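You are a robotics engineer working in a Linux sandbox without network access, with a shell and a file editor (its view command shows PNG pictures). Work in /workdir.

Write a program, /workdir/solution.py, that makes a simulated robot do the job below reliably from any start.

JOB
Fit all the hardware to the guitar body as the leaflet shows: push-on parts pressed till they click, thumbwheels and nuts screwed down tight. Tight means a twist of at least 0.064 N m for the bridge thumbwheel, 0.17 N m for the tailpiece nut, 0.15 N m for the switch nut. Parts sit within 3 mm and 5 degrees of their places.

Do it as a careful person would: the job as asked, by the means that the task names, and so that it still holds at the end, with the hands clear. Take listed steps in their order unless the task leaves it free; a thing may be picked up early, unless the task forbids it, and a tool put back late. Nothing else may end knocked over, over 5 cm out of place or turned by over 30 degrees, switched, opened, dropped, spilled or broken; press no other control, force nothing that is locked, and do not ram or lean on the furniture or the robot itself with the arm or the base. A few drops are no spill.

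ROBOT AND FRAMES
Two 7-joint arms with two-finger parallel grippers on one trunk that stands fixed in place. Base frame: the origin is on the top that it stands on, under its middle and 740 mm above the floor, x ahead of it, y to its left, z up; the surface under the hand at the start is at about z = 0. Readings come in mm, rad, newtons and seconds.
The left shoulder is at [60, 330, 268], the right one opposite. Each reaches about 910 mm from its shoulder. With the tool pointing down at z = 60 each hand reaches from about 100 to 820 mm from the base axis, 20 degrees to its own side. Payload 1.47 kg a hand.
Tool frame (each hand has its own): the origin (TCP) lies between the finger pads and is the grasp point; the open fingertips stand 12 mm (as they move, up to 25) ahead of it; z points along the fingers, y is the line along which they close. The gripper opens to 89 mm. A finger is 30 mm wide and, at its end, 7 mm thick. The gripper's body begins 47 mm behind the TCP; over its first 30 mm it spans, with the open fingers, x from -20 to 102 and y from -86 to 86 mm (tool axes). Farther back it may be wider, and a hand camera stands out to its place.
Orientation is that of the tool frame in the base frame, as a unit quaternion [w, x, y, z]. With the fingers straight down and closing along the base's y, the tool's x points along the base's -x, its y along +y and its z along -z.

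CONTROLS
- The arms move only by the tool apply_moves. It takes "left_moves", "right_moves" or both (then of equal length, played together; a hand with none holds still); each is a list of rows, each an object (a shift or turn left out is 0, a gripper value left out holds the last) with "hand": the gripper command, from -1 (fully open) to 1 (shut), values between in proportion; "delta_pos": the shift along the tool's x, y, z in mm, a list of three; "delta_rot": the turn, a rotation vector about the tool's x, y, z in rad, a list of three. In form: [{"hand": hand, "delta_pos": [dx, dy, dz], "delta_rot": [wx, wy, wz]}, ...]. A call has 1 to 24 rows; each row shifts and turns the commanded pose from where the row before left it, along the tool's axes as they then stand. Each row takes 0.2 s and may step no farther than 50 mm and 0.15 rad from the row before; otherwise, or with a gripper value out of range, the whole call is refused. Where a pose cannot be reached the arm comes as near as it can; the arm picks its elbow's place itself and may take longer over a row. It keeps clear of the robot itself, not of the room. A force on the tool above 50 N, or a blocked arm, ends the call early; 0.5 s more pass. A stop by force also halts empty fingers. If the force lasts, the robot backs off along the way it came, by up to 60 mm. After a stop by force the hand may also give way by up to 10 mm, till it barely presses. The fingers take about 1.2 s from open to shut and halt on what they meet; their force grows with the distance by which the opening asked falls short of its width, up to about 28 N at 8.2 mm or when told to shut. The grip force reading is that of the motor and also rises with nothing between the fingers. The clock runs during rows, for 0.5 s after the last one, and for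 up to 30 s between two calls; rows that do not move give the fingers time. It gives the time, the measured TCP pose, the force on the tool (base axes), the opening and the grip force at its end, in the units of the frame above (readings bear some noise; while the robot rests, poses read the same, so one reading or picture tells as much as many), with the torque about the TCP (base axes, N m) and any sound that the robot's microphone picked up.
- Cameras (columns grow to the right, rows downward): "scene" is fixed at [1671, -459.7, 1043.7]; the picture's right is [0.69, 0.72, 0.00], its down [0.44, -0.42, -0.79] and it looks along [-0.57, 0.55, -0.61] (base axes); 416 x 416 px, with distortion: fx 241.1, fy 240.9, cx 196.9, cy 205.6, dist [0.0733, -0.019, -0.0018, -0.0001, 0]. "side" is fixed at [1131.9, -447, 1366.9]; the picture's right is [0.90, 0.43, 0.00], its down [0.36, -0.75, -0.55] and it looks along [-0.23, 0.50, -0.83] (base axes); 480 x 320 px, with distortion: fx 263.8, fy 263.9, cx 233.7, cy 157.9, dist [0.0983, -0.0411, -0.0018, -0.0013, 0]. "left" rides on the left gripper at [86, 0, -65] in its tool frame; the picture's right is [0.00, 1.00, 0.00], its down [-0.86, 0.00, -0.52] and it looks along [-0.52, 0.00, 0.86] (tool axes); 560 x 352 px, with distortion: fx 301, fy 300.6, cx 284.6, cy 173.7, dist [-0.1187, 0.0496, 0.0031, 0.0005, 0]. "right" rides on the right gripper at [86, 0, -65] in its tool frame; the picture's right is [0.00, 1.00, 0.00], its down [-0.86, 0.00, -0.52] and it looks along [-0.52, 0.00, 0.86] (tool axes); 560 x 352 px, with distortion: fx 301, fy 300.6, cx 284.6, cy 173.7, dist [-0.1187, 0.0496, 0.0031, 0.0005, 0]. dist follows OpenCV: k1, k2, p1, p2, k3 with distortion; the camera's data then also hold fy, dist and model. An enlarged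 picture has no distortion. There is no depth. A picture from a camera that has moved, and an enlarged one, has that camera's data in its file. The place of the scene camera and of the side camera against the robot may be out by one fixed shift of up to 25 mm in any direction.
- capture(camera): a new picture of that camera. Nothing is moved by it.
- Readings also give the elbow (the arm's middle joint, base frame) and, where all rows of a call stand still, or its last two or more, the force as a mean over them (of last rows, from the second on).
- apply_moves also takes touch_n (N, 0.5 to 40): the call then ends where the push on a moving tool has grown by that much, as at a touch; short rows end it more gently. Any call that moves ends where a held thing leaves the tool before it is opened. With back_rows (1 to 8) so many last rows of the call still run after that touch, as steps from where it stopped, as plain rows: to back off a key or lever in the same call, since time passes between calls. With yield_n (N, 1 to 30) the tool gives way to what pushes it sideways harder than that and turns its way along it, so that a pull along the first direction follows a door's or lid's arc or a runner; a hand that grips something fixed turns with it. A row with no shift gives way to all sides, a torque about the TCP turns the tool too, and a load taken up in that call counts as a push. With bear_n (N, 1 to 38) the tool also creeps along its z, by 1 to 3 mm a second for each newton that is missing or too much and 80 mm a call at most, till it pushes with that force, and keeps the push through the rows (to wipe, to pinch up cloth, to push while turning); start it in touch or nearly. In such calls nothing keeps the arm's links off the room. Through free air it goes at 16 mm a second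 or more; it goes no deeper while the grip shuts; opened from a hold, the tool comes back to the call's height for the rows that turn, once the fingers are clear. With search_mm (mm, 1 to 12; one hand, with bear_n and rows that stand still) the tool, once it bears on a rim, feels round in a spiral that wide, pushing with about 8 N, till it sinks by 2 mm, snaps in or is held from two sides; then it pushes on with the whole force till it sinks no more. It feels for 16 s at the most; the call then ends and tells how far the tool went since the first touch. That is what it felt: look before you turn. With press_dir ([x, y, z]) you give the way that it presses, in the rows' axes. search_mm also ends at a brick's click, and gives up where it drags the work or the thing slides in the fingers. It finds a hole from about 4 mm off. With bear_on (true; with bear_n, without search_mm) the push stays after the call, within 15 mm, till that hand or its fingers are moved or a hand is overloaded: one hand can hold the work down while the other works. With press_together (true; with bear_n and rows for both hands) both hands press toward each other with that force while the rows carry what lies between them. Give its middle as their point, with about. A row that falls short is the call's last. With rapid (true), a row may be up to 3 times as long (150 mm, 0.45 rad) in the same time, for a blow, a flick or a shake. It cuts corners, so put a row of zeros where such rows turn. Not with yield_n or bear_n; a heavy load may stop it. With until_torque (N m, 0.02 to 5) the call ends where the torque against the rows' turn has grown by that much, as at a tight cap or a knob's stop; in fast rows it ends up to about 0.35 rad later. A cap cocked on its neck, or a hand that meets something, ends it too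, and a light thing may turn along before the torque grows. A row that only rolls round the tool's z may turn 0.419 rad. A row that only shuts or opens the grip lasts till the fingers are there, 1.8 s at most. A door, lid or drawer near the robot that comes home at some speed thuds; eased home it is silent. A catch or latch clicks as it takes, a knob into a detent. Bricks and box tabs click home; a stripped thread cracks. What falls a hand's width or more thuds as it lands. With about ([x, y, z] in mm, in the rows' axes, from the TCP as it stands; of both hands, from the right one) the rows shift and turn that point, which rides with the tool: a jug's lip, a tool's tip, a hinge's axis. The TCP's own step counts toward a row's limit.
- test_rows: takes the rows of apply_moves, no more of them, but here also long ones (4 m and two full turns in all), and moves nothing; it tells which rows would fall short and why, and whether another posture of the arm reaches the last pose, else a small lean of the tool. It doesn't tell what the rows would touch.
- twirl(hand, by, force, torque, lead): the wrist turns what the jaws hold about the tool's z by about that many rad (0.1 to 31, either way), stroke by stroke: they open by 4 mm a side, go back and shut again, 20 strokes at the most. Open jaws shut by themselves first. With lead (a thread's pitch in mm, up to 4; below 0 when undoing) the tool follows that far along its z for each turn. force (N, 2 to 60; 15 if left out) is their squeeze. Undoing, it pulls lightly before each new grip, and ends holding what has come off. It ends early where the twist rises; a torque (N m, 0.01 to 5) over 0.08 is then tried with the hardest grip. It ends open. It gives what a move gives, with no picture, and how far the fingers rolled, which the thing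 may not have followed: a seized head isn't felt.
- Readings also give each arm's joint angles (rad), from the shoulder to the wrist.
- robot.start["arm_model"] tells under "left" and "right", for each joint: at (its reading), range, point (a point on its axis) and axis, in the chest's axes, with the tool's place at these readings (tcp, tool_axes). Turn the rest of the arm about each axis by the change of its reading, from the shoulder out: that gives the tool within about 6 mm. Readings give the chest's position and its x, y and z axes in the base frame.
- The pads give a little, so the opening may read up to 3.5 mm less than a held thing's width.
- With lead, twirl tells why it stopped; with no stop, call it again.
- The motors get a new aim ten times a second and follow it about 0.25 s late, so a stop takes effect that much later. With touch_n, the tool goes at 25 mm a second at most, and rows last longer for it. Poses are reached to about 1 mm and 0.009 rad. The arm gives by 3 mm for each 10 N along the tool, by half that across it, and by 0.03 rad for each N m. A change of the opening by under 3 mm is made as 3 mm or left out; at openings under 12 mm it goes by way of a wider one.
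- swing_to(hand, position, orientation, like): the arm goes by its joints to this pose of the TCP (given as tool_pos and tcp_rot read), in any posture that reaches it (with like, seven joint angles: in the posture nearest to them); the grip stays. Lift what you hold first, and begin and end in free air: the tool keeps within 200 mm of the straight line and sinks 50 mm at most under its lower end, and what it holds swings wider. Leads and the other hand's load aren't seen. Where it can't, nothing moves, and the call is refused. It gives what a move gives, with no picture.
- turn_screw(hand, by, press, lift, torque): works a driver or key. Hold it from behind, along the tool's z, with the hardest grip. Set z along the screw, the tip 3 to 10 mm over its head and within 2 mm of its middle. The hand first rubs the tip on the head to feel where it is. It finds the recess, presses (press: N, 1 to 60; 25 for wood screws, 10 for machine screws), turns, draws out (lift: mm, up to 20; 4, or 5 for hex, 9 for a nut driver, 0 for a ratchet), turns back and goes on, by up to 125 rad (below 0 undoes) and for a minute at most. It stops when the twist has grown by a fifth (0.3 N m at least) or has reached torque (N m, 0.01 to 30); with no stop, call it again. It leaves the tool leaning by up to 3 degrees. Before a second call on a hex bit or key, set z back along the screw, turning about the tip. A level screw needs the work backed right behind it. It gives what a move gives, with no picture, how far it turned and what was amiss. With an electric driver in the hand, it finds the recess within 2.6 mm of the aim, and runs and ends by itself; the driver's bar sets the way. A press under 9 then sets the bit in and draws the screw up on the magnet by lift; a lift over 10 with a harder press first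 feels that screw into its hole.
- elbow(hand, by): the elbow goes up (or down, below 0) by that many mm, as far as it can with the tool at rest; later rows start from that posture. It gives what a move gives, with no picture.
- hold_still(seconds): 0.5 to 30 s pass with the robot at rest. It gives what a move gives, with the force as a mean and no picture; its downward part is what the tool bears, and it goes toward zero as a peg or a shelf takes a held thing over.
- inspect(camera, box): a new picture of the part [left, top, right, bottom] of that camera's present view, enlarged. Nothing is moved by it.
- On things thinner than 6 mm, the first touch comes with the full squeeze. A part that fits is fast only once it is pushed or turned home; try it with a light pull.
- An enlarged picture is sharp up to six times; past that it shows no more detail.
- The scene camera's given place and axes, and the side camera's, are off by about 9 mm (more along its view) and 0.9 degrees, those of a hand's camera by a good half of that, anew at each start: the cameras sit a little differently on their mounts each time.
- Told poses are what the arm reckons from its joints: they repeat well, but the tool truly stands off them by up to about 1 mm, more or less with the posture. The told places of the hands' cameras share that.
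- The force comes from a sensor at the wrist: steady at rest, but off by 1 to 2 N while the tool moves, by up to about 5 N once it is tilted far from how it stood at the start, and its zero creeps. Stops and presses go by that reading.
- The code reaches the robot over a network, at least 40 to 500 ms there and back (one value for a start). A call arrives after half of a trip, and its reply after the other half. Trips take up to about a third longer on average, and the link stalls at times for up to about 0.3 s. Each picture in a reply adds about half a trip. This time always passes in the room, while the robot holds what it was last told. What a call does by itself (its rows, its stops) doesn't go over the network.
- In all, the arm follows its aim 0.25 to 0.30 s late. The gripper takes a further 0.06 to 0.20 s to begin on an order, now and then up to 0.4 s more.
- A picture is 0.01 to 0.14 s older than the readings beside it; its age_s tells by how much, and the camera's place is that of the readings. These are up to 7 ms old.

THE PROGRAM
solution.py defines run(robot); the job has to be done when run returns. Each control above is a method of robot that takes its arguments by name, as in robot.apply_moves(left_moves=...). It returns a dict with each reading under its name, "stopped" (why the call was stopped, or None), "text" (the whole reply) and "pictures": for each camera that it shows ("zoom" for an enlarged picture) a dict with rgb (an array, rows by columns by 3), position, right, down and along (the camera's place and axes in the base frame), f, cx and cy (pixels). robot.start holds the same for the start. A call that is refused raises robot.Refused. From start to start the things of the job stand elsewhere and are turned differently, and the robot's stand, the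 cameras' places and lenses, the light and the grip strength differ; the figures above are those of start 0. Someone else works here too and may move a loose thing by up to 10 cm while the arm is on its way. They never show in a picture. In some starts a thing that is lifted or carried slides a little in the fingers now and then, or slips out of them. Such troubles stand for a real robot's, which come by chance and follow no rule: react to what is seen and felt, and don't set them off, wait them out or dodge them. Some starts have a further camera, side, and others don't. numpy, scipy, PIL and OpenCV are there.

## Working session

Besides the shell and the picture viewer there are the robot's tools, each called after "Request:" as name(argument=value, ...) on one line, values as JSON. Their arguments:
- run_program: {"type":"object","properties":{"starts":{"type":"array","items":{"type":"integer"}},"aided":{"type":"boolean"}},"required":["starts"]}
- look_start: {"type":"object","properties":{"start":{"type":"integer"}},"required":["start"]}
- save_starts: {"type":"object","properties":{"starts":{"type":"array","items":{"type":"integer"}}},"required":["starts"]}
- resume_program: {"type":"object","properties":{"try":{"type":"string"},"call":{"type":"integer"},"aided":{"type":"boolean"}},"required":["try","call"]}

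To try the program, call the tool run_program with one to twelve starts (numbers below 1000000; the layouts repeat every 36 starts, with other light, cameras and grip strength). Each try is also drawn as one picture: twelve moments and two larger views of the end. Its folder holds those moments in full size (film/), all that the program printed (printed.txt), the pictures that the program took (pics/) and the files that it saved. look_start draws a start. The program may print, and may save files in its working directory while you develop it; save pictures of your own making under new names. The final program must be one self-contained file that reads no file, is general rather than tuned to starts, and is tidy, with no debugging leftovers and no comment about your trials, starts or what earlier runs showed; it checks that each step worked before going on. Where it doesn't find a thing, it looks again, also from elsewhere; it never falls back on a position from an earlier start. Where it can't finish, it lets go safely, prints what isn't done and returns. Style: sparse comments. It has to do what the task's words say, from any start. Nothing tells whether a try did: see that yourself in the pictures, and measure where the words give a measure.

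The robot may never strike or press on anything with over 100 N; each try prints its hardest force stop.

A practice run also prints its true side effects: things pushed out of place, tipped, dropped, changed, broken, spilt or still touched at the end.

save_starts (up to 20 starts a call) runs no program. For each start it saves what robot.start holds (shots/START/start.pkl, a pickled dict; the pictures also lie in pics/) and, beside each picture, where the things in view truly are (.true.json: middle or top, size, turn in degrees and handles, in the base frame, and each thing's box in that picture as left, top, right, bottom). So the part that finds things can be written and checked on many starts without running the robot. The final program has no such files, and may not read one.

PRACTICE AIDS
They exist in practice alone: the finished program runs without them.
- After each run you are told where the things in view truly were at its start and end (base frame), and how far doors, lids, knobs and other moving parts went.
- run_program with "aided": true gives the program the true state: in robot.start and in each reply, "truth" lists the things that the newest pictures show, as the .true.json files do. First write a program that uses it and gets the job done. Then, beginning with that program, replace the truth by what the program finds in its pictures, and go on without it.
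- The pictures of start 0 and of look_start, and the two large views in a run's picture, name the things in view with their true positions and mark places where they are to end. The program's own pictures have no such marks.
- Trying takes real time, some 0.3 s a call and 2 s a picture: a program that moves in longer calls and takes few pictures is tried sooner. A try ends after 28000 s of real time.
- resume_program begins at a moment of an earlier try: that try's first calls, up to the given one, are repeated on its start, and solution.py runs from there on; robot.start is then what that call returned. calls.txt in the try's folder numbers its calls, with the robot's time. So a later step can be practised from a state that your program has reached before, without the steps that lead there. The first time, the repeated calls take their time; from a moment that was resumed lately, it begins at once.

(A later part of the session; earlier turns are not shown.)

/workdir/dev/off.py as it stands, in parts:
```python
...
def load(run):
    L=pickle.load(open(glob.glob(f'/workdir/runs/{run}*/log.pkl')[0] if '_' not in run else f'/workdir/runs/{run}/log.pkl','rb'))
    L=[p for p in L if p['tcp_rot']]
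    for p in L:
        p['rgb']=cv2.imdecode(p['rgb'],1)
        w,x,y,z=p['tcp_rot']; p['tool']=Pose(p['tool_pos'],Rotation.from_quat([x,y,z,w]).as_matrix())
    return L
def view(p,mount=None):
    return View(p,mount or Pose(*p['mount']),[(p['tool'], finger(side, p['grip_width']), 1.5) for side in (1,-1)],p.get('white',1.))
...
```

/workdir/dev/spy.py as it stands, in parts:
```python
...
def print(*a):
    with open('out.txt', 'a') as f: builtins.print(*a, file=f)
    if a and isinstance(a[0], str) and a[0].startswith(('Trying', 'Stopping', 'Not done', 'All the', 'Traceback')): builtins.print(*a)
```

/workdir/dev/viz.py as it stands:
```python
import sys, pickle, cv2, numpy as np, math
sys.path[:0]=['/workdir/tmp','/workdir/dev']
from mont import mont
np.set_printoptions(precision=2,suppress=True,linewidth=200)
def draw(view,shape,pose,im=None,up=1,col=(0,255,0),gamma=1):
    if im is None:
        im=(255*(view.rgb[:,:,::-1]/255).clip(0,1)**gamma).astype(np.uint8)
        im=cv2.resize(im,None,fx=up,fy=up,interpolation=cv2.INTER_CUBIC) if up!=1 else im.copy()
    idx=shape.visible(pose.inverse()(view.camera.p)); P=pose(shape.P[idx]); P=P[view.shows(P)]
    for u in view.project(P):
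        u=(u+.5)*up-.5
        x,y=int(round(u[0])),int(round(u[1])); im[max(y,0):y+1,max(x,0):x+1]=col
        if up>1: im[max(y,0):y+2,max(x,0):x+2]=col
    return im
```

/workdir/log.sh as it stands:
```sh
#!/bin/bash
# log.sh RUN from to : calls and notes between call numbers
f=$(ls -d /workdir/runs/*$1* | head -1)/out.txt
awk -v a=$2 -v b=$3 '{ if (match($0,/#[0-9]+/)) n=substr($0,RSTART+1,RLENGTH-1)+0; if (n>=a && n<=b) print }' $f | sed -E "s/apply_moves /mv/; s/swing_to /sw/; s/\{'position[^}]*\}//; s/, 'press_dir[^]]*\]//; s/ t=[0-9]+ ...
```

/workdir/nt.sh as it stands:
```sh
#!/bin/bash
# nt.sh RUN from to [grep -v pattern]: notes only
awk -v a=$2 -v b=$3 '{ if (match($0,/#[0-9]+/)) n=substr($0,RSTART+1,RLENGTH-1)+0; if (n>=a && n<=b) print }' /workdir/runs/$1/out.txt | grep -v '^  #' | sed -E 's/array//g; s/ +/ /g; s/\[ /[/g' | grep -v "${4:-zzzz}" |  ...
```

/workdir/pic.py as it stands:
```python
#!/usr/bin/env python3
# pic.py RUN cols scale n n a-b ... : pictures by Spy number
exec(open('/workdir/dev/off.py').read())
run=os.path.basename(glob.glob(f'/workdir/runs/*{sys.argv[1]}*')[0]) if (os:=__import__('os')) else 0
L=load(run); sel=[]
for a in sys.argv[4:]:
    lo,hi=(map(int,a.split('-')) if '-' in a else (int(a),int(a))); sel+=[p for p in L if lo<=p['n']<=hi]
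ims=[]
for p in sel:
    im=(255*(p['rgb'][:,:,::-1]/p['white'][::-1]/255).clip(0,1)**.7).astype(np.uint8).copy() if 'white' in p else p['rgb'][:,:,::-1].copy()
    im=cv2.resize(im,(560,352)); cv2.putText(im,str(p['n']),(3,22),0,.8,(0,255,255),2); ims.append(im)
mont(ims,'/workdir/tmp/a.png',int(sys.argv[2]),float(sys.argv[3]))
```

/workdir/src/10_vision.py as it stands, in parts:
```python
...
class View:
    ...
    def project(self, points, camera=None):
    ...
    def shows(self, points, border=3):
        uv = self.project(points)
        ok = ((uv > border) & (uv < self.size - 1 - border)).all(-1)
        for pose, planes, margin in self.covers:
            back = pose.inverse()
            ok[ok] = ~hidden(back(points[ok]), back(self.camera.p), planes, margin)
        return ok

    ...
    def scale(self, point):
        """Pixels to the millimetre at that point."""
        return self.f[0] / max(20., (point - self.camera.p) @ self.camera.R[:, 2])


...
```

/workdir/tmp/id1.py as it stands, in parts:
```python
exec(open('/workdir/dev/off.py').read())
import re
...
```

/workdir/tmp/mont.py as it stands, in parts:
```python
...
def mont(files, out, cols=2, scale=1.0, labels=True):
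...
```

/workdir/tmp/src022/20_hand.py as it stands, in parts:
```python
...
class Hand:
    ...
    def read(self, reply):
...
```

View /workdir/tmp/a.png

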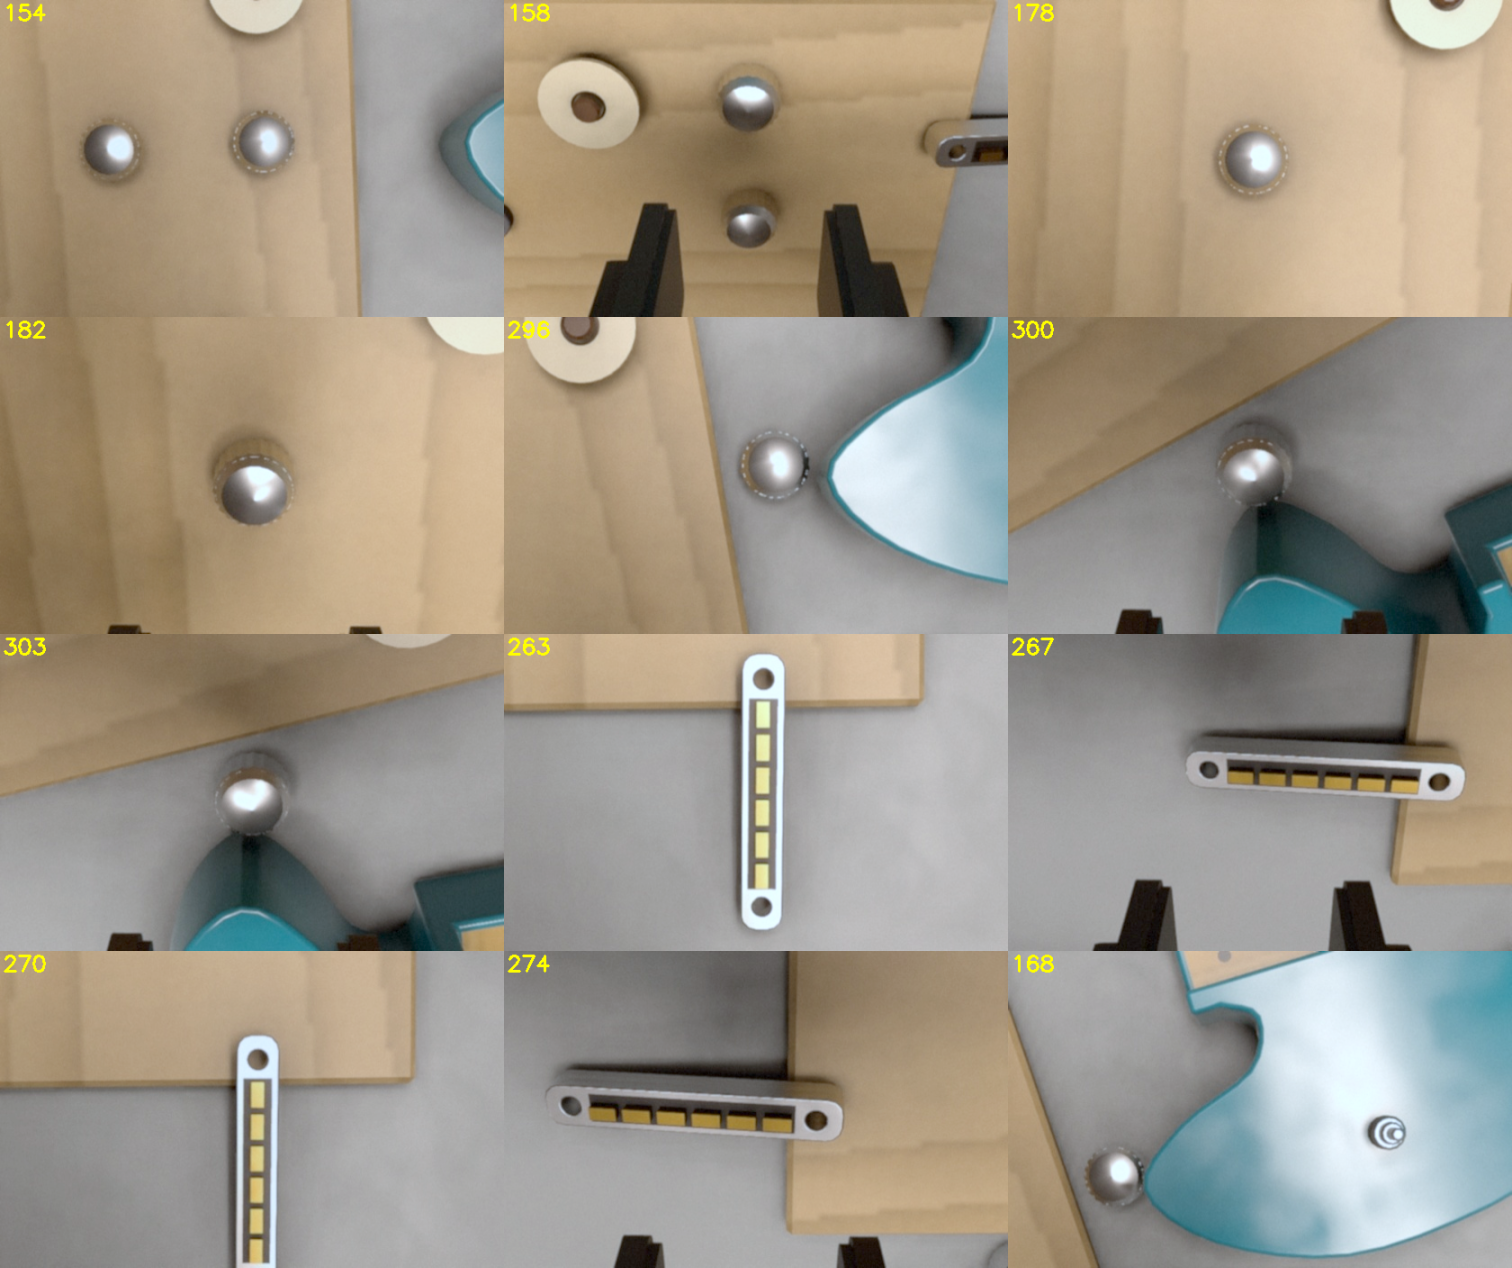

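```bash
cd /workdir && ./log.sh 022_start58 229 256 | grep -v 'grip own'; ./nt.sh 022_start58 256 335 'grip own'; ./pic.py 022_start58 4 0.7 236-250 260-310
```

```text
 #229 mvr p=[446.7,-90.7,91.3] F=[-0.2,0.1,0.0] w=32.8 
 #230 mvr T p=[447.0,-90.5,69.0] F=[-0.2,-0.1,-0.2] w=32.8 
 #231 mvr p=[447.1,-90.4,69.2] F=[-0.3,-0.3,0.3] w=22.0 g=27.8 
 #232 mvr p=[446.6,-90.5,115.1] F=[0.1,0.2,-0.3] w=22.0 g=27.9 
 #233 mvr p=[485.9,-203.5,115.4] F=[-0.2,-0.5,-0.2] w=0.0 g=15.9 STOP:row 4 the held thing left the tool 
Trying again: the right hand was stopped on its way (stopped in row 4 (right hand): the held thing left the tool; the commanded pose is now the measured one).
 #234 mvr p=[485.2,-204.2,164.8] F=[0.0,0.2,-0.7] w=0.0 g=22.8 
 #235 swr p=[436.4,-218.3,207.4] F=[-0.1,-0.2,0.2] w=0.0 g=22.1 
#236 above [(0.13,([ 460.,-199.,57.]))]
 #237 mvr p=[432.7,-203.2,348.3] F=[-0.2,0.1,0.1] w=0.0 g=22.2 
#239 lead tailpiece nut [ 436.92 -180.73 46.47] 0.71
 #240 mvr p=[390.3,-199.4,212.0] F=[-0.6,0.5,0.2] w=0.0 g=22.3 
#241 above [(0.91,([ 436.,-180.,43.])),(0.47,([ 437.,-180.,63.])),(0.16,([ 459.,-185.,56.]))]
 #242 mvr p=[390.0,-199.4,211.7] F=[-0.5,0.1,0.2] w=32.8 
 #243 swr p=[435.8,-180.1,164.5] F=[-0.1,0.0,0.1] w=32.8 
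 #244 mvr p=[435.8,-180.5,114.7] F=[0.5,-0.1,0.2] w=32.8 
#245 identify tailpiece nut 0.8 [0.64 0.2 0.36 0.36 0.15] [ 437.29 -179.78 48.3 ] tilt 2.9
 #246 mvr p=[435.2,-180.8,114.8] F=[0.0,-0.3,-0.2] w=32.8 
 #247 mvr p=[447.7,-173.8,114.3] F=[-0.5,-0.1,-0.4] w=32.8 
 #248 mvr p=[446.1,-174.2,91.4] F=[-0.1,-0.1,-0.1] w=32.8 
 #249 mvr T p=[448.6,-174.5,70.5] F=[0.0,0.1,1.6] w=32.8 
 #250 mvr p=[449.2,-174.0,71.2] F=[0.2,-0.2,1.6] w=22.3 g=27.8 STOP:row 1 the force on the tool passed its limit at 50 N (the readings are from after the stop) 
 #251 mvr p=[448.5,-174.5,138.7] F=[-0.3,-0.3,-0.7] w=22.3 g=27.9 
 #252 mvr p=[437.8,-106.6,137.6] F=[-0.3,0.0,0.2] w=22.3 g=27.9 
 #253 mvr p=[436.8,-105.4,117.2] F=[-0.6,-0.4,0.4] w=22.3 g=28.1 
#254 guitar [526.39 -80.1 -0.4 ] 90.13 support 0.87
 #255 mvr p=[437.0,-108.2,83.5] F=[-0.4,0.0,0.0] w=22.3 g=27.9 
 #256 mvr T p=[436.5,-105.7,70.3] F=[-0.2,-0.8,1.2] w=22.3 g=27.5 STOP:row 11 touch 
#256 set down 40.95019885832332
#256 set down 40.95019885832332
#262 above [(0.72, ([445., -91., 55.])), (0.45, ([447., -94., 34.])), (0.35, ([443., -93., 55.]))]
#266 identify tailpiece nut 0.75 [] [445.13 -90.55 53.2 ] tilt 1.57
#275 guitar [526.4 -80.09 -0.22] 90.18 support 0.89
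#277 set down 42.73747415995717
#283 above [(0.73, ([442., -97., 51.])), (0.57, ([443., -97., 43.])), (0.31, ([449., -96., 59.]))]
#287 identify tailpiece nut 0.74 [0.51 0.4 0.32 0.32 0.45] [442.33 -96.75 50. ] tilt 0.0
Trying again: the right hand was stopped on its way (stopped in row 3 (right hand): the held thing left the tool; the commanded pose is now 
#297 above [(0.69, ([475., -177., 45.])), (0.58, ([472., -178., 41.])), (0.51, ([475., -177., 42.]))]
#301 identify tailpiece nut 0.6 [0.51 0.44 0.31 0.31 0.42] [475.04 -176.63 43.91] tilt 3.09
Trying again: something is in the way of the fingers at the tailpiece nut.
#311 above [(0.87, ([475., -177., 50.])), (0.71, ([475., -176., 38.])), (0.44, ([471., -175., 44.]))]
#315 identify tailpiece nut 0.78 [0.52 0.42 0.34 0.34 0.48] [474.65 -176.76 50. ] tilt 0.0
#324 held [-0.57 0.19 -0.91] 0.0 0.77 [-1.24 0.17 -0.26] -0.01 0.78
#324 guitar [520.79 -82.9 -0.52] 88.05 support 0.84
#327 probe [0.9 -3.9] off [0.25 4.77] proud 6.2
#329 probe [0. 0.] off [0.57 0.23] proud 2.0
```

View /workdir/tmp/a.png

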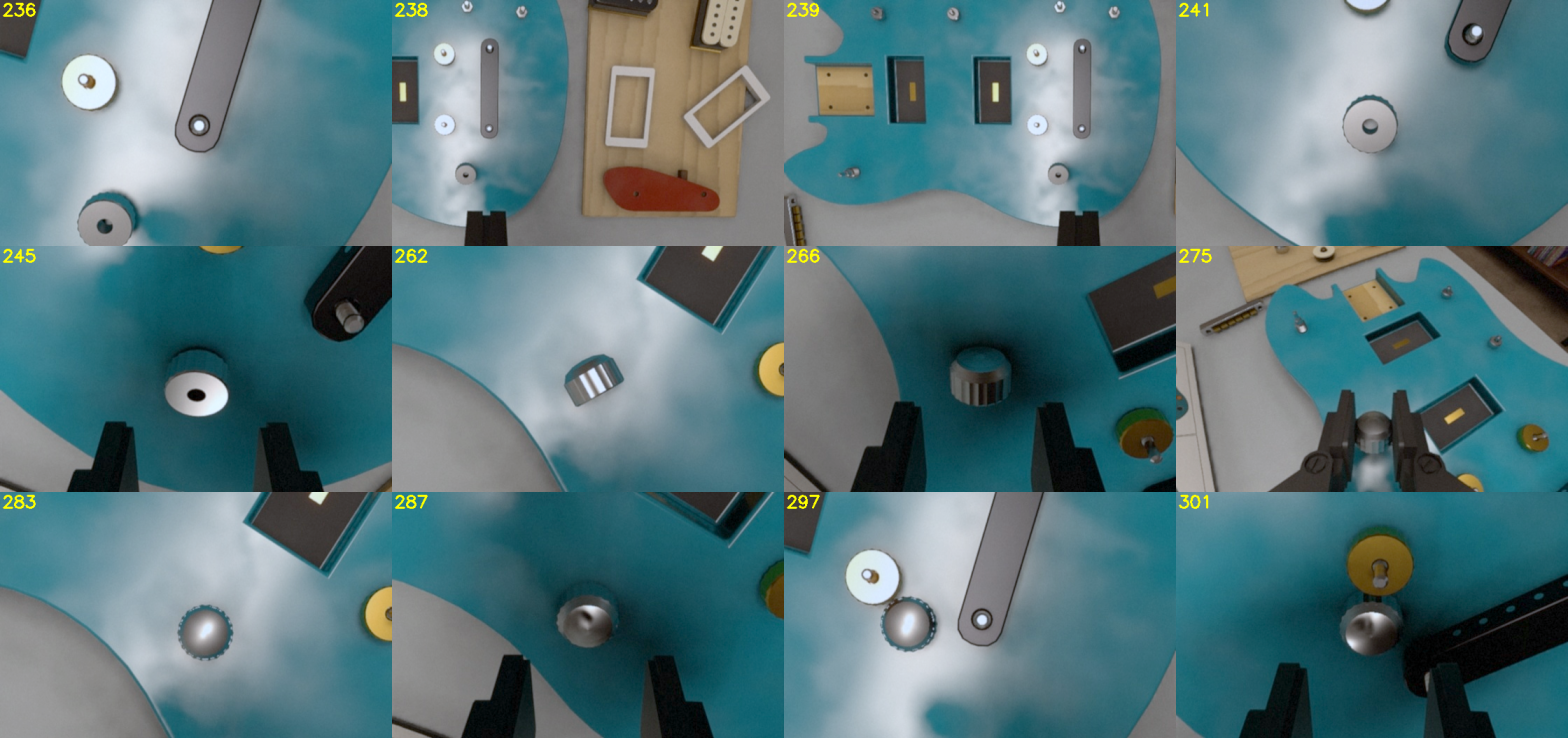

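```bash
cd /workdir && ./log.sh 022_start45 640 668; ./nt.sh 022_start45 668 730 'above'; ./pic.py 022_start45 4 0.7 640-690
```

```text
 #640 swl p=[551.4,368.2,164.8] F=[-0.3,-0.7,0.4] w=59.6 
 #641 mvl p=[550.7,367.3,162.3] F=[-0.4,-0.7,0.4] w=59.6 
#642 above [(0.9,([602.,371.,3.])),(0.36,([608.,373.,2.])),(0.12,([626.,397.,-0.]))]
#642 grip own 0.15 crowd 3.28 strain 0.0 roll -0.12
 #643 mvl p=[550.9,367.3,162.5] F=[-0.4,-0.7,0.5] w=22.4 
 #644 swl p=[602.4,371.1,164.9] F=[-0.4,-0.4,0.7] w=22.4 
 #645 mvl p=[601.7,372.0,114.2] F=[-0.3,0.2,0.6] w=22.4 
#646 identify switch tip 0.84 [] [602.52 370.86 6.2 ] tilt 1.57
#646 grip own 0.15 crowd 2.84 strain 0.0 roll -0.12
 #647 mvl p=[601.4,371.7,114.1] F=[-0.3,-0.3,0.3] w=22.4 
 #648 mvl p=[597.2,371.1,114.0] F=[-0.2,-0.2,0.4] w=22.4 
 #649 mvl p=[597.2,370.8,48.8] F=[-0.4,0.0,0.3] w=22.4 
 #650 mvl T p=[596.8,370.7,33.2] F=[-0.2,-0.2,0.8] w=22.4 STOP:row 7 touch 
 #651 mvl p=[596.8,370.7,33.2] F=[-0.3,-0.3,0.5] w=22.4 
Trying again: something is in the way of the fingers at the switch tip.
 #652 mvl p=[596.8,370.7,33.1] F=[-0.5,-0.2,0.4] w=29.7 
 #653 mvl p=[596.6,370.7,114.5] F=[-0.1,-0.3,0.4] w=29.7 
 #654 mvl p=[596.9,370.7,164.5] F=[-0.6,0.2,0.2] w=29.7 
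 #655 swl p=[551.8,366.7,164.7] F=[-0.2,-0.3,0.5] w=29.7 
 #656 mvl p=[551.2,367.5,161.9] F=[-0.5,-0.5,0.4] w=29.7 
#657 above [(0.89,([602.,371.,3.])),(0.34,([608.,373.,4.])),(0.32,([607.,372.,5.]))]
#657 grip own 0.0 crowd 3.56 strain 0.0 roll -0.12
 #658 mvl p=[551.2,367.5,161.8] F=[-0.4,-0.3,0.5] w=22.4 
 #659 swl p=[602.5,370.9,165.2] F=[-0.1,-0.1,0.1] w=22.4 
 #660 mvl p=[602.0,371.5,113.4] F=[-0.1,-0.1,0.5] w=22.4 
#661 identify switch tip 0.86 [] [602.22 371.07 6.2 ] tilt 1.57
#661 grip own 0.15 crowd 3.19 strain 0.0 roll -0.13
 #662 mvl p=[601.8,371.5,113.8] F=[-0.1,-0.1,0.4] w=22.4 
 #663 mvl p=[596.4,370.9,113.6] F=[-0.2,-0.3,0.0] w=22.4 
 #664 mvl p=[597.0,371.7,49.0] F=[0.0,-0.3,0.8] w=22.4 
 #665 mvl T p=[597.2,371.8,33.2] F=[-0.7,-0.1,1.2] w=22.4 STOP:row 7 touch 
 #666 mvl p=[597.3,371.8,33.2] F=[-0.4,-0.1,0.9] w=22.4 
Trying again: something is in the way of the fingers at the switch tip.
 #667 mvl p=[597.3,371.8,33.1] F=[-0.4,-0.1,0.3] w=29.7 
 #668 mvl p=[596.7,371.3,113.9] F=[-0.2,-0.1,-0.2] w=29.7 
#672 grip own 0.15 crowd 3.74 strain 0.0 roll -0.12
#676 identify switch tip 0.84 [] [602.3 370.92 6.2 ] tilt 1.57
#676 grip own 0.15 crowd 3.5 strain 0.0 roll -0.12
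Trying again: something is in the way of the fingers at the switch tip.
#687 grip own 0.6 crowd 3.67 strain 0.0 roll -0.12
#691 identify switch tip 0.84 [] [602.62 370.96 6.2 ] tilt 1.57
#691 grip own 0.6 crowd 3.47 strain 0.0 roll -0.12
Trying again: something is in the way of the fingers at the switch tip.
#702 grip own 0.6 crowd 3.35 strain 0.0 roll -0.12
#706 identify switch tip 0.87 [] [602.55 370.97 6.2 ] tilt 1.57
#706 grip own 0.6 crowd 3.12 strain 0.0 roll -0.13
Trying again: something is in the way of the fingers at the switch tip.
#717 grip own 0.6 crowd 3.56 strain 0.0 roll -0.12
#721 identify switch tip 0.82 [] [602.31 370.82 6.2 ] tilt 1.57
#721 grip own 0.6 crowd 3.3 strain 0.0 roll -0.12
Trying again: something is in the way of the fingers at the switch tip.
Stopping: the switch tip could not be fitted.
```

View /workdir/tmp/a.png

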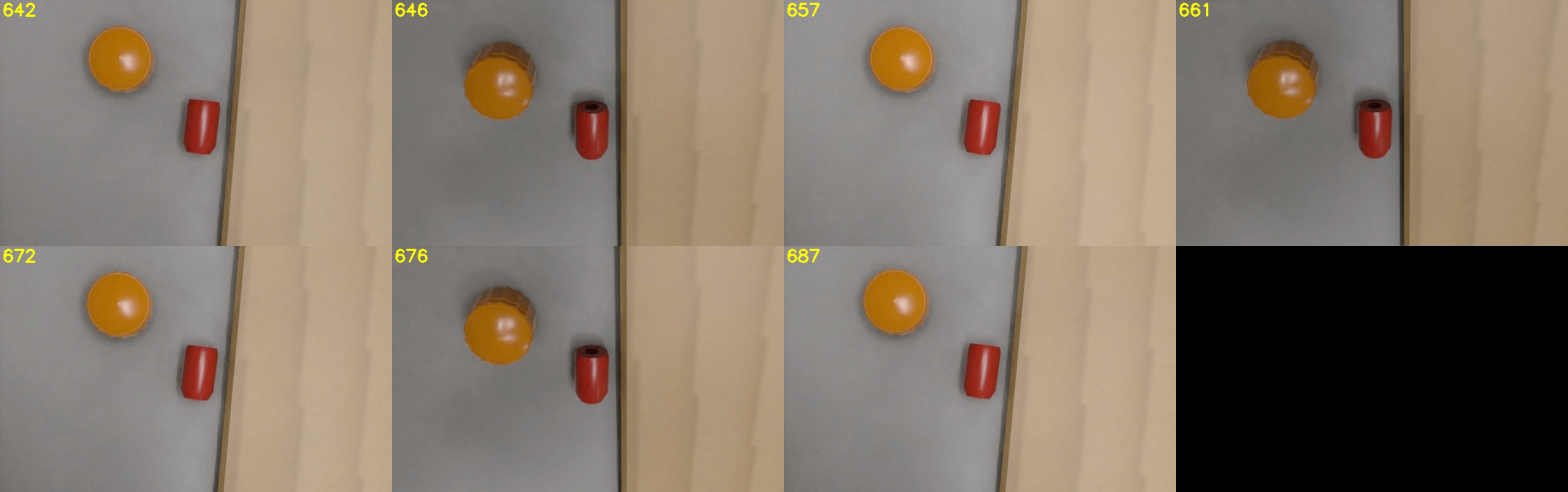

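```bash
cd /workdir && ls -l --time-style=full-iso solution.py runs/022_start40/ runs/021_start4/out.txt runs/020_start0/out.txt | cut -c30-; ./nt.sh 022_start27 50 135 'guitar'; ./nt.sh 022_start27 560 700 'guitar'; ./pic.py 022_start27 4 0.7 88-96 570-600
```

```text
37 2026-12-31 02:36:06.663195749 +0000 runs/020_start0/out.txt
77 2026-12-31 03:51:30.805133939 +0000 runs/021_start4/out.txt
65 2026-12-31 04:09:10.682913425 +0000 solution.py



639 1970-01-01 00:00:00.000000000 +0000 calls.txt
096 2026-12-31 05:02:14.093810686 +0000 film
648 1970-01-01 00:00:00.000000000 +0000 film.png
463 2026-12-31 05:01:32.563515804 +0000 log.pkl
517 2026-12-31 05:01:32.557809168 +0000 out.txt
288 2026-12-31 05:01:29.105683640 +0000 pics
 74 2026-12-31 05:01:32.557809168 +0000 printed.txt
965 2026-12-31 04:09:51.765440636 +0000 solution.py
#52 == thumbwheel [-76. 37. 42.6]
#52 lead thumbwheel [520.11 266.13 6.16] 0.83
#54 above [(0.96, ([521., 266., 13.]))]
#54 grip own 0.0 crowd 0.02 strain 0.0 roll -0.12
#58 identify thumbwheel 0.89 [0.19 0.19 0.39 0.41 0.15] [520.79 266.08 11.75] tilt 0.0
#58 grip own 0.0 crowd 0.02 strain 0.0 roll -0.12
#67 held [-0.35 -0.12 -0.05] 0.0 0.89 [-0.7 -0.13 0.37] 0.01 0.91
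#70 probe [0. 0.] off [0.02 0.2 ] proud 1.0
#80 check proud [0.04 -0.12 0.85] support 0.77 colour 0.34
#80 == thumbwheel [-76. -37. 42.6]
#80 lead thumbwheel [584.96 217.8 30.92] 0.73
#83 above [(0.71, ([584., 208., 40.]))]
#83 grip own 0.0 crowd 0.07 strain 0.03 roll -0.82
#87 identify thumbwheel 0.36 [0.38 0.76 0.58 0.35 0.38] [585.44 207.19 11.75] tilt 0.0
#87 lead thumbwheel [539.17 219.54 11.54] 0.72
#90 above [(0.7, ([539., 217., 13.])), (0.34, ([520., 213., 21.])), (0.22, ([516., 200., 12.]))]
#90 grip own 0.15 crowd 0.68 strain 0.01 roll 0.49
#94 identify thumbwheel 0.69 [0.36 0.18 0.33 0.33 0.15] [538.6 217.09 11.75] tilt 0.0
#94 grip own 0.15 crowd 0.7 strain 0.01 roll 0.49
#105 set down 42.048407323886444
#112 above [(0.97, ([449., -79., 45.])), (0.34, ([463., -84., 48.])), (0.3, ([443., -76., 46.]))]
#112 grip own 0.0 crowd 0.01 strain 0.0 roll -0.05
#116 identify thumbwheel 0.83 [0.39 0.14 0.3 0.45 0.16] [448.58 -80.11 45.75] tilt 0.0
#116 grip own 0.0 crowd 0.01 strain 0.0 roll -0.05
#125 held [0.08 0.2 0.2 ] 0.0 0.91 [0.54 0.18 -0.23] 0.01 0.91
#128 probe [0. 0.] off [0.21 0.62] proud 16.2
#135 eased 1.0
#575 lead switch washer [625.74 -325.31 21.52] 0.74
#578 above [(np.float64(0.36), ([610., -324., 27.])), (np.float64(0.32), ([645., -325., 25.]))]
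#578 grip own 0.6 crowd 0.98 strain 0.13 roll -1.6
#582 identify switch washer 0.44 [] [607.87 -324.72 17.4 ] tilt 1.57
#582 grip own 0.6 crowd 1.87 strain 0.13 roll -1.59
#585 identify switch washer 0.36 [] [646.63 -326.55 17.4 ] tilt 1.57
#585 lead switch washer [645.82 -326.02 21.23] 0.72
#588 above [(np.float64(0.29), ([648., -326., 41.])), (np.float64(0.26), ([637., -325., 25.])), (np.float64(0.12), ([670., -352., 24.]))]
#588 lead switch washer [417.05 -317.89 18.11] 0.71
#590 above [(np.float64(0.47), ([438., -318., 23.])), (np.float64(0.17), ([394., -338., 30.]))]
#590 grip own 0.6 crowd 1.21 strain 0.13 roll -1.61
#594 identify switch washer 0.48 [] [438.39 -318.6 17.4 ] tilt 1.57
#594 lead switch washer [516.78 -321.12 20.43] 0.71
#597 above [(np.float64(0.37), ([526., -321., 26.])), (np.float64(0.28), ([493., -320., 25.])), (np.float64(0.25), ([504., -320., 24.]))]
#597 grip own 0.6 crowd 1.4 strain 0.13 roll -1.61
#601 identify switch washer 0.49 [] [526.32 -321.67 17.4 ] tilt 1.57
#601 lead switch washer [551.69 -322.36 22.87] 0.64
#604 above [(np.float64(0.44), ([555., -322., 27.])), (np.float64(0.3), ([527., -321., 28.]))]
#604 grip own 0.6 crowd 1.2 strain 0.13 roll -1.6
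#608 identify switch washer 0.38 [] [554.74 -323.28 17.4 ] tilt 1.57
#608 grip own 0.6 crowd 1.2 strain 0.13 roll -1.6
#611 identify switch washer 0.46 [] [527.14 -321.72 17.4 ] tilt 1.57
#611 lead switch washer [407.93 0.02 19.84] 0.62
#615 above [(np.float64(0.16), ([411., -4., 30.])), (np.float64(0.15), ([432., 7., 35.]))]
#615 lead switch washer [418.07 -40.33 59.43] 0.53
#617 above [(np.float64(0.49), ([414., -65., 77.])), (np.float64(0.19), ([414., -15., 59.])), (np.float64(0.16), ([417., -32., 70.]))]
#617 grip own 0.6 crowd 1.64 strain 0.01 roll 0.52
#621 identify switch washer 0.22 [] [413.14 -69.57 25.4 ] tilt 1.57
#621 lead switch washer [382.22 328.58 18.37] 0.5
#624 above [(np.float64(0.22), ([381., 329., 24.])), (np.float64(0.2), ([380., 340., 33.])), (np.float64(0.19), ([380., 304., 29.]))]
#646 lead switch washer [542.34 -21.1 52.16] 0.67
#648 above [(np.float64(0.19), ([529., -18., 68.])), (np.float64(0.17), ([560., 3., 69.])), (np.float64(0.15), ([529., -47., 59.]))]
#648 lead switch washer [396.93 360.56 17.06] 0.47
#650 above [(np.float64(0.27), ([414., 361., 29.])), (np.float64(0.23), ([382., 338., 22.]))]
#650 lead switch washer [670.84 -397.96 28.8 ] 0.41
#653 above [(np.float64(0.25), ([669., -379., 37.])), (np.float64(0.24), ([668., -419., 37.]))]
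#653 lead switch washer [302.57 -241.79 21.53] 0.41
#655 above [(np.float64(0.25), ([281., -249., 28.]))]
#655 lead switch washer [602.41 360.24 17.86] 0.41
#658 above [(np.float64(0.21), ([594., 362., 14.])), (np.float64(0.2), ([606., 362., 22.])), (np.float64(0.2), ([583., 362., 24.]))]
#658 lead switch washer [638.4 -64.57 14.99] 0.4
#661 above [(np.float64(0.58), ([639., -41., 22.])), (np.float64(0.18), ([649., -84., 31.])), (np.float64(0.16), ([645., -72., 29.]))]
#661 grip own 0.15 crowd 2.53 strain 0.01 roll -0.4
#665 identify switch washer 0.34 [] [637.2 -40.54 25.4 ] tilt 1.57
#665 lead switch washer [661.11 285.44 29.42] 0.37
#669 above [(np.float64(0.26), ([660., 274., 43.])), (np.float64(0.24), ([659., 263., 54.])), (np.float64(0.08), ([642., 280., 20.]))]
#669 lead switch washer [413.03 360.84 13.41] 0.35
#671 above [(np.float64(0.23), ([426., 363., 18.])), (np.float64(0.22), ([416., 363., 17.])), (np.float64(0.21), ([438., 363., 28.]))]
Stopping: no loose switch washer is to be seen.
Not done: switch washer not fitted; switch nut not fitted; switch tip not fitted; black knob not fitted; black knob not fitted; orange knob 
```

View /workdir/tmp/a.png

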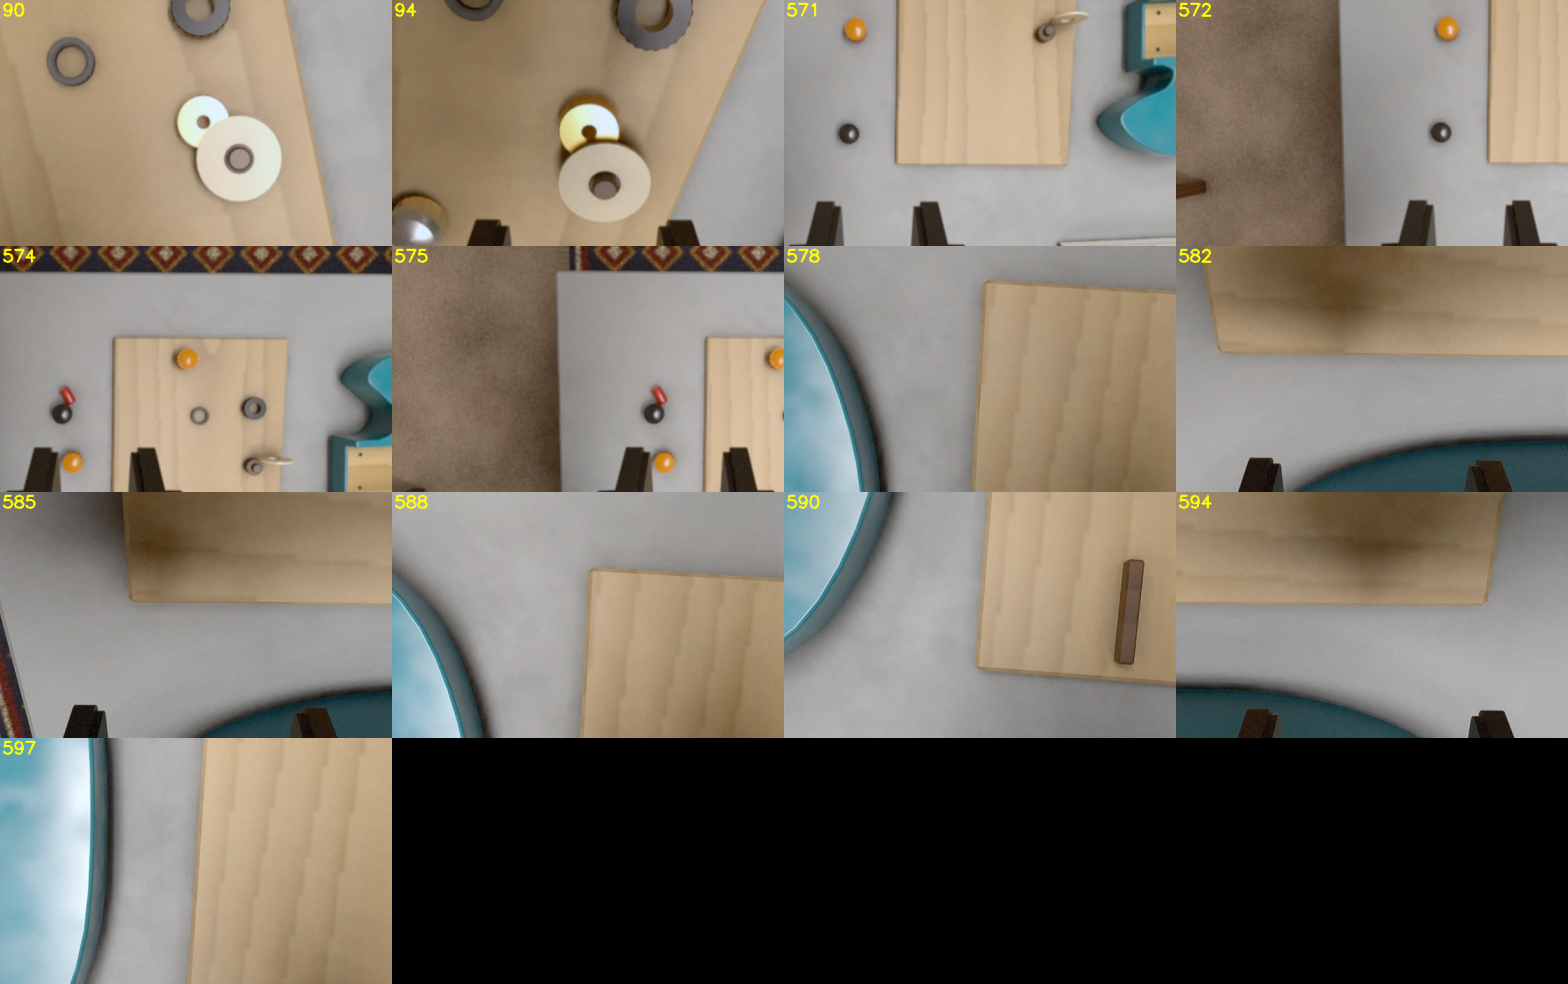

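```bash
cd /workdir && ./log.sh 022_start27 94 101; ./nt.sh 022_start27 135 335 'guitar\|grip\|held\|probe\|above'; ./nt.sh 022_start27 535 575 'guitar\|grip\|held\|probe'; cat > tmp/w1.py <<'E'
exec(open('/workdir/dev/off.py').read())
ims=[]
for p in load('022_start27'):
    if 'mount' not in p or p['n']<85: continue
    v=view(p); c=np.array([[524,206,18.]])
    if v.shows(c,15).all() and (c[0]-v.camera.p)@v.camera.R[:,2]>50:
        uv=v.project(c)[0]; r=v.scale(c[0])*45
        M=np.array([[150/r,0,150-uv[0]*150/r],[0,150/r,150-uv[1]*150/r]])
        im=cv2.warpAffine((255*(v.rgb[:,:,::-1]/255).clip(0,1)**.7).astype(np.uint8),M,(300,300),flags=cv2.INTER_CUBIC); cv2.putText(im,str(p['n']),(3,22),0,.8,(0,255,255),2); ims.append(im)
print(len(ims)); mont(ims[:15],'/workdir/tmp/a.png',5,1)
E
python3 tmp/w1.py
```

```text
#94 identify thumbwheel 0.69 [0.36 0.18 0.33 0.33 0.15] [538.6 217.09 11.75] tilt 0.0
#94 grip own 0.15 crowd 0.7 strain 0.01 roll 0.49
 #95 mvl p=[538.2,217.4,113.4] F=[-0.4,-0.4,0.4] w=32.5 
 #96 mvl p=[544.3,218.3,113.5] F=[-0.3,-0.5,0.4] w=32.5 
 #97 mvl p=[544.7,218.4,56.7] F=[-0.1,-0.3,0.4] w=32.5 
 #98 mvl T p=[543.6,218.5,34.4] F=[-0.2,-0.5,0.5] w=32.5 
 #99 mvl p=[543.7,218.3,34.4] F=[-0.2,-0.5,0.6] w=22.0 g=27.6 
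 #100 mvl p=[550.0,220.9,35.2] F=[-0.3,-0.5,0.4] w=22.0 g=28.0 
 #101 mvl p=[550.2,220.2,115.3] F=[-0.3,-0.7,0.0] w=22.0 g=27.5 
#135 eased 1.0
#146 check proud [-0.03 -0.01 0.95] support 0.64 colour 0.06
#146 == tailpiece [-124. 0. 42.4]
#146 lead tailpiece [438.37 328.41 6.01] 0.84
#154 identify tailpiece 0.87 [0.28] [439.02 328.27 14.65] tilt 0.0
#164 set down 41.80519276915118
#175 identify tailpiece 0.87 [0.25] [447.87 -79.48 48.65] tilt 0.0
#194 pressed 9 heard False proud 0.5
#198 check proud [-0.05 -0.1 1.05] support 0.83 colour 1.0
#198 == tailpiece nut [-124. 41. 55.5]
#198 lead tailpiece nut [574.86 260.9 -19.69] 0.74
#208 identify tailpiece nut 0.42 [0.34 0.32 0.27 0.22 0.77] [574.93 266.62 4.04] tilt 0.0
#208 lead tailpiece nut [463.98 209.23 11.98] 0.69
#215 identify tailpiece nut 0.57 [0.39 0.39 0.26 0.26 0.43] [463.97 205.06 16. ] tilt 0.0
#225 set down 45.23678259514868
#236 identify tailpiece nut 0.81 [0.56 0.46 0.35 0.35 0.46] [448.81 -81.33 50. ] tilt 0.0
#262 check proud [-0.06 0.07 -0.87] support 0.83 colour 0.31
#262 == tailpiece nut [-124. -41. 55.5]
#262 lead tailpiece nut [476.63 276.05 7.39] 0.68
#270 identify tailpiece nut 0.61 [0.44 0.37 0.29 0.29 0.41] [476.13 274.44 16. ] tilt 0.0
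#280 set down 43.47004757725361
#291 identify tailpiece nut 0.8 [0.56 0.47 0.36 0.36 0.52] [447.49 -80.98 50. ] tilt 0.0
#317 check proud [-0.09 -0. -0.68] support 0.85 colour 1.0
#317 == bridge [-76. 0. 51.2]
#317 lead bridge [400.32 255.63 7.23] 0.75
#325 identify bridge 0.7 [0.24] [400.42 254.53 15.3 ] tilt 0.0
#544 pressed 23 heard True proud 0.6
#549 check proud [-0.12 0.12 -0.21] support 0.85 colour 1.0
#549 == switch washer [128. 90. 42.2]
#549 lead switch washer [519.52 208.86 21.19] 0.9
#553 above []
#575 lead switch washer [625.74 -325.31 21.52] 0.74
13
```

View /workdir/tmp/a.png

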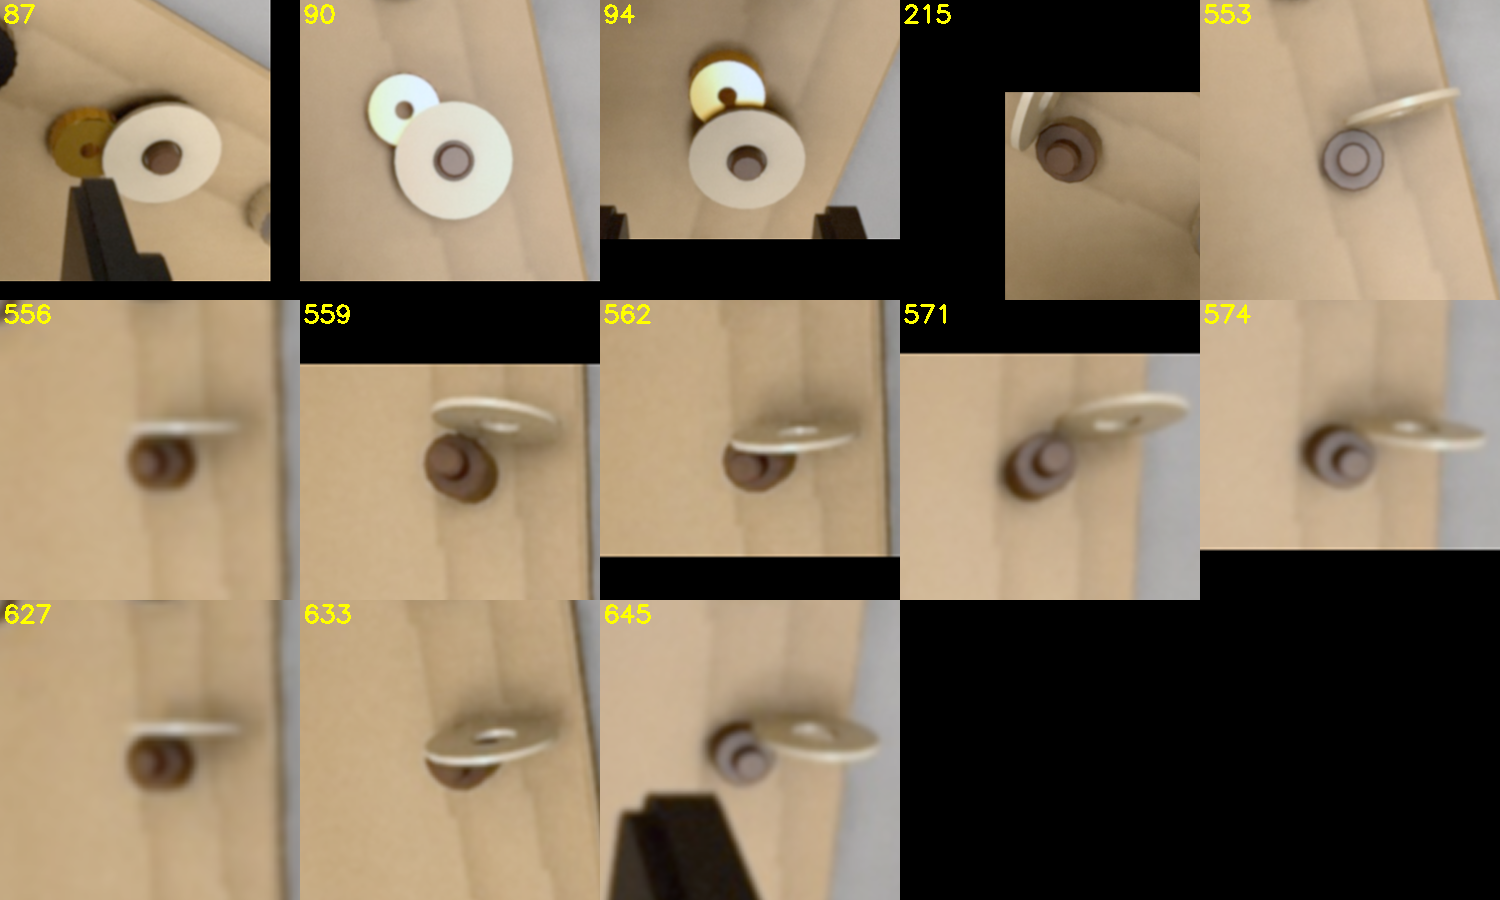

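```bash
cd /workdir && ./log.sh 022_start40 58 72 | grep -v 'grip own'; echo; ./log.sh 022_start50 535 556 | grep -v 'grip own'; echo;  ./log.sh 022_start45 418 432| grep -v 'grip own'; echo; ./log.sh 022_start27 364 370; ./pic.py 022_start50 4 0.6 524-565; cp tmp/a.png tmp/b.png
```

```text
 #58 mvl p=[520.1,362.8,113.6] F=[0.1,-0.1,0.0] w=32.6 
#59 identify thumbwheel 0.88 [0.2 0.2 0.4 0.4 0.15] [519.65 363. 11.75] tilt 0.0
 #60 mvl p=[519.8,362.8,113.7] F=[0.2,0.0,-0.2] w=32.6 
 #61 mvl p=[519.8,363.5,113.6] F=[-0.1,0.2,0.1] w=32.6 
 #62 mvl p=[519.2,363.0,56.4] F=[0.0,-0.2,0.1] w=32.6 
 #63 mvl T p=[519.4,362.4,34.6] F=[0.0,0.0,-0.1] w=32.6 
 #64 mvl p=[519.7,362.7,35.7] F=[-0.1,0.0,0.0] w=0.0 g=20.6 
Trying again: the thumbwheel was not gripped.
 #65 mvl p=[519.7,362.7,35.7] F=[-0.1,-0.1,0.0] w=8.1 
 #66 mvl p=[519.9,362.2,113.8] F=[0.2,0.0,0.1] w=8.1 
 #67 mvl p=[520.1,362.2,164.4] F=[0.0,-0.2,-0.2] w=8.1 
 #68 swl p=[468.4,359.7,173.3] F=[0.5,1.3,-0.1] w=8.1 
#69 above []
 #70 mvl p=[467.7,362.2,314.2] F=[0.7,1.3,0.3] w=8.1 
#72 lead thumbwheel [579.34 426.33 17.89] 0.87

 #535 swr p=[379.6,-431.0,260.2] F=[-0.4,-0.8,-0.1] w=60.0 
 #536 swl p=[619.0,75.8,165.9] F=[-0.2,-0.3,0.7] w=60.3 
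 #537 mvl p=[619.2,73.9,113.0] F=[-0.2,-0.2,0.7] w=60.3 
 #538 mvl p=[618.3,75.2,113.4] F=[-0.3,-0.2,0.9] w=60.3 
 #539 mvl p=[618.5,74.7,113.3] F=[-0.1,-0.2,0.8] w=0.0 g=20.2 
 #540 mvl p=[618.5,74.5,83.9] F=[-1.1,0.0,3.3] w=0.0 g=22.4 
 #541 mvl T p=[618.6,74.9,83.4] F=[-0.8,0.1,2.0] w=0.0 g=22.0 STOP:row 3 touch 
 #542 mvl p=[618.6,74.8,83.0] F=[-1.6,0.7,12.7] w=0.0 g=22.2 
 #543 mvl p=[618.5,74.9,83.0] F=[-1.7,0.5,15.2] w=0.0 g=21.7 
 #544 mvl p=[618.4,75.0,82.8] F=[-4.4,2.5,26.0] w=0.0 g=21.7 
 #545 mvl p=[618.2,75.1,82.7] F=[-1.2,0.9,25.4] w=0.0 g=22.0 
 #546 mvl p=[618.3,75.5,82.6] F=[-1.7,0.1,33.7] w=0.0 g=21.6 
 #547 mvl p=[618.3,75.5,82.6] F=[-2.7,0.6,35.3] w=0.0 g=21.8 
 #548 mvl p=[618.0,75.7,82.4] F=[-2.1,1.2,43.3] w=0.0 g=21.8 
 #549 mvl p=[618.0,75.8,82.4] F=[-2.0,0.7,45.7] w=0.0 g=22.2 
#549 pressed 42 heard False proud 4.5
 #550 mvl p=[617.2,75.7,83.8] F=[-0.8,-0.2,14.3] w=0.0 g=21.4 
 #551 mvl p=[617.0,75.8,84.0] F=[-0.4,-0.4,5.4] w=0.0 g=22.1 
 #552 mvl p=[616.8,75.9,84.0] F=[-0.4,-0.5,4.2] w=0.0 g=22.5 
 #553 mvl p=[615.3,76.8,109.6] F=[-0.5,-0.2,0.0] w=0.0 g=20.3 
 #554 mvl p=[616.5,76.8,111.7] F=[-0.6,-0.1,0.7] w=59.7 
#555 guitar [539.26 23.75 0.46] 87.7 support 0.76
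#555 check proud [-0.03 0.01 2.53] support 0.32 colour 1.0
Trying again: the pickguard is not on its place.
 #556 mvl p=[616.5,76.8,111.6] F=[-0.5,-0.1,0.5] w=66.3 

 #418 mvr p=[612.6,-369.1,113.7] F=[0.4,0.5,-0.2] w=48.4 
#419 identify black pickup 0.82 [0.45] [ 611.12 -368.89 21.65] tilt 0.0
 #420 mvr p=[612.5,-369.1,114.0] F=[0.4,0.6,-0.2] w=48.4 
 #421 mvr p=[611.3,-369.0,114.4] F=[0.4,0.7,-0.5] w=48.4 
 #422 mvr p=[610.6,-369.6,71.7] F=[0.1,0.9,0.0] w=48.4 
 #423 mvr T p=[611.2,-368.0,50.0] F=[0.1,0.3,-0.1] w=48.4 
 #424 mvr p=[611.4,-368.1,50.1] F=[0.1,0.0,0.2] w=0.0 g=21.3 
Trying again: the black pickup was not gripped.
 #425 mvr p=[611.4,-368.1,50.1] F=[0.1,0.2,0.2] w=7.9 
 #426 mvr p=[610.7,-368.4,113.2] F=[0.3,0.4,-0.4] w=7.9 
 #427 mvr p=[611.1,-368.5,165.5] F=[-0.1,0.1,-0.7] w=7.9 
 #428 swr p=[560.3,-365.6,173.5] F=[1.3,1.1,0.4] w=7.9 
#429 above []
 #430 mvr p=[558.6,-368.5,313.9] F=[1.2,0.6,0.6] w=7.9 
#432 lead black pickup [ 602.32 -447.31 10.9 ] 0.87

#364 identify cream pickup 0.82 [0.46] [ 619.33 -464.65 21.65] tilt 0.0
#364 grip own 0.0 crowd 1.8 strain 0.0 roll 0.06
 #365 mvr p=[618.9,-464.9,113.5] F=[0.0,-0.9,-0.1] w=48.4 
 #366 mvr p=[618.9,-464.9,113.5] F=[-0.1,-1.1,-0.2] w=48.4 
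 #367 mvr p=[620.1,-464.3,72.1] F=[0.1,-1.1,-0.3] w=48.4 
 #368 mvr T p=[619.9,-464.6,58.7] F=[0.1,-0.9,0.0] w=48.4 STOP:row 7 touch 
 #369 mvr p=[619.6,-464.3,60.3] F=[0.0,-0.9,-0.2] w=48.4 
Trying again: something is in the way of the fingers at the cream pickup.
 #370 mvr p=[619.8,-464.4,60.9] F=[0.0,-1.1,-0.3] w=55.1 
```

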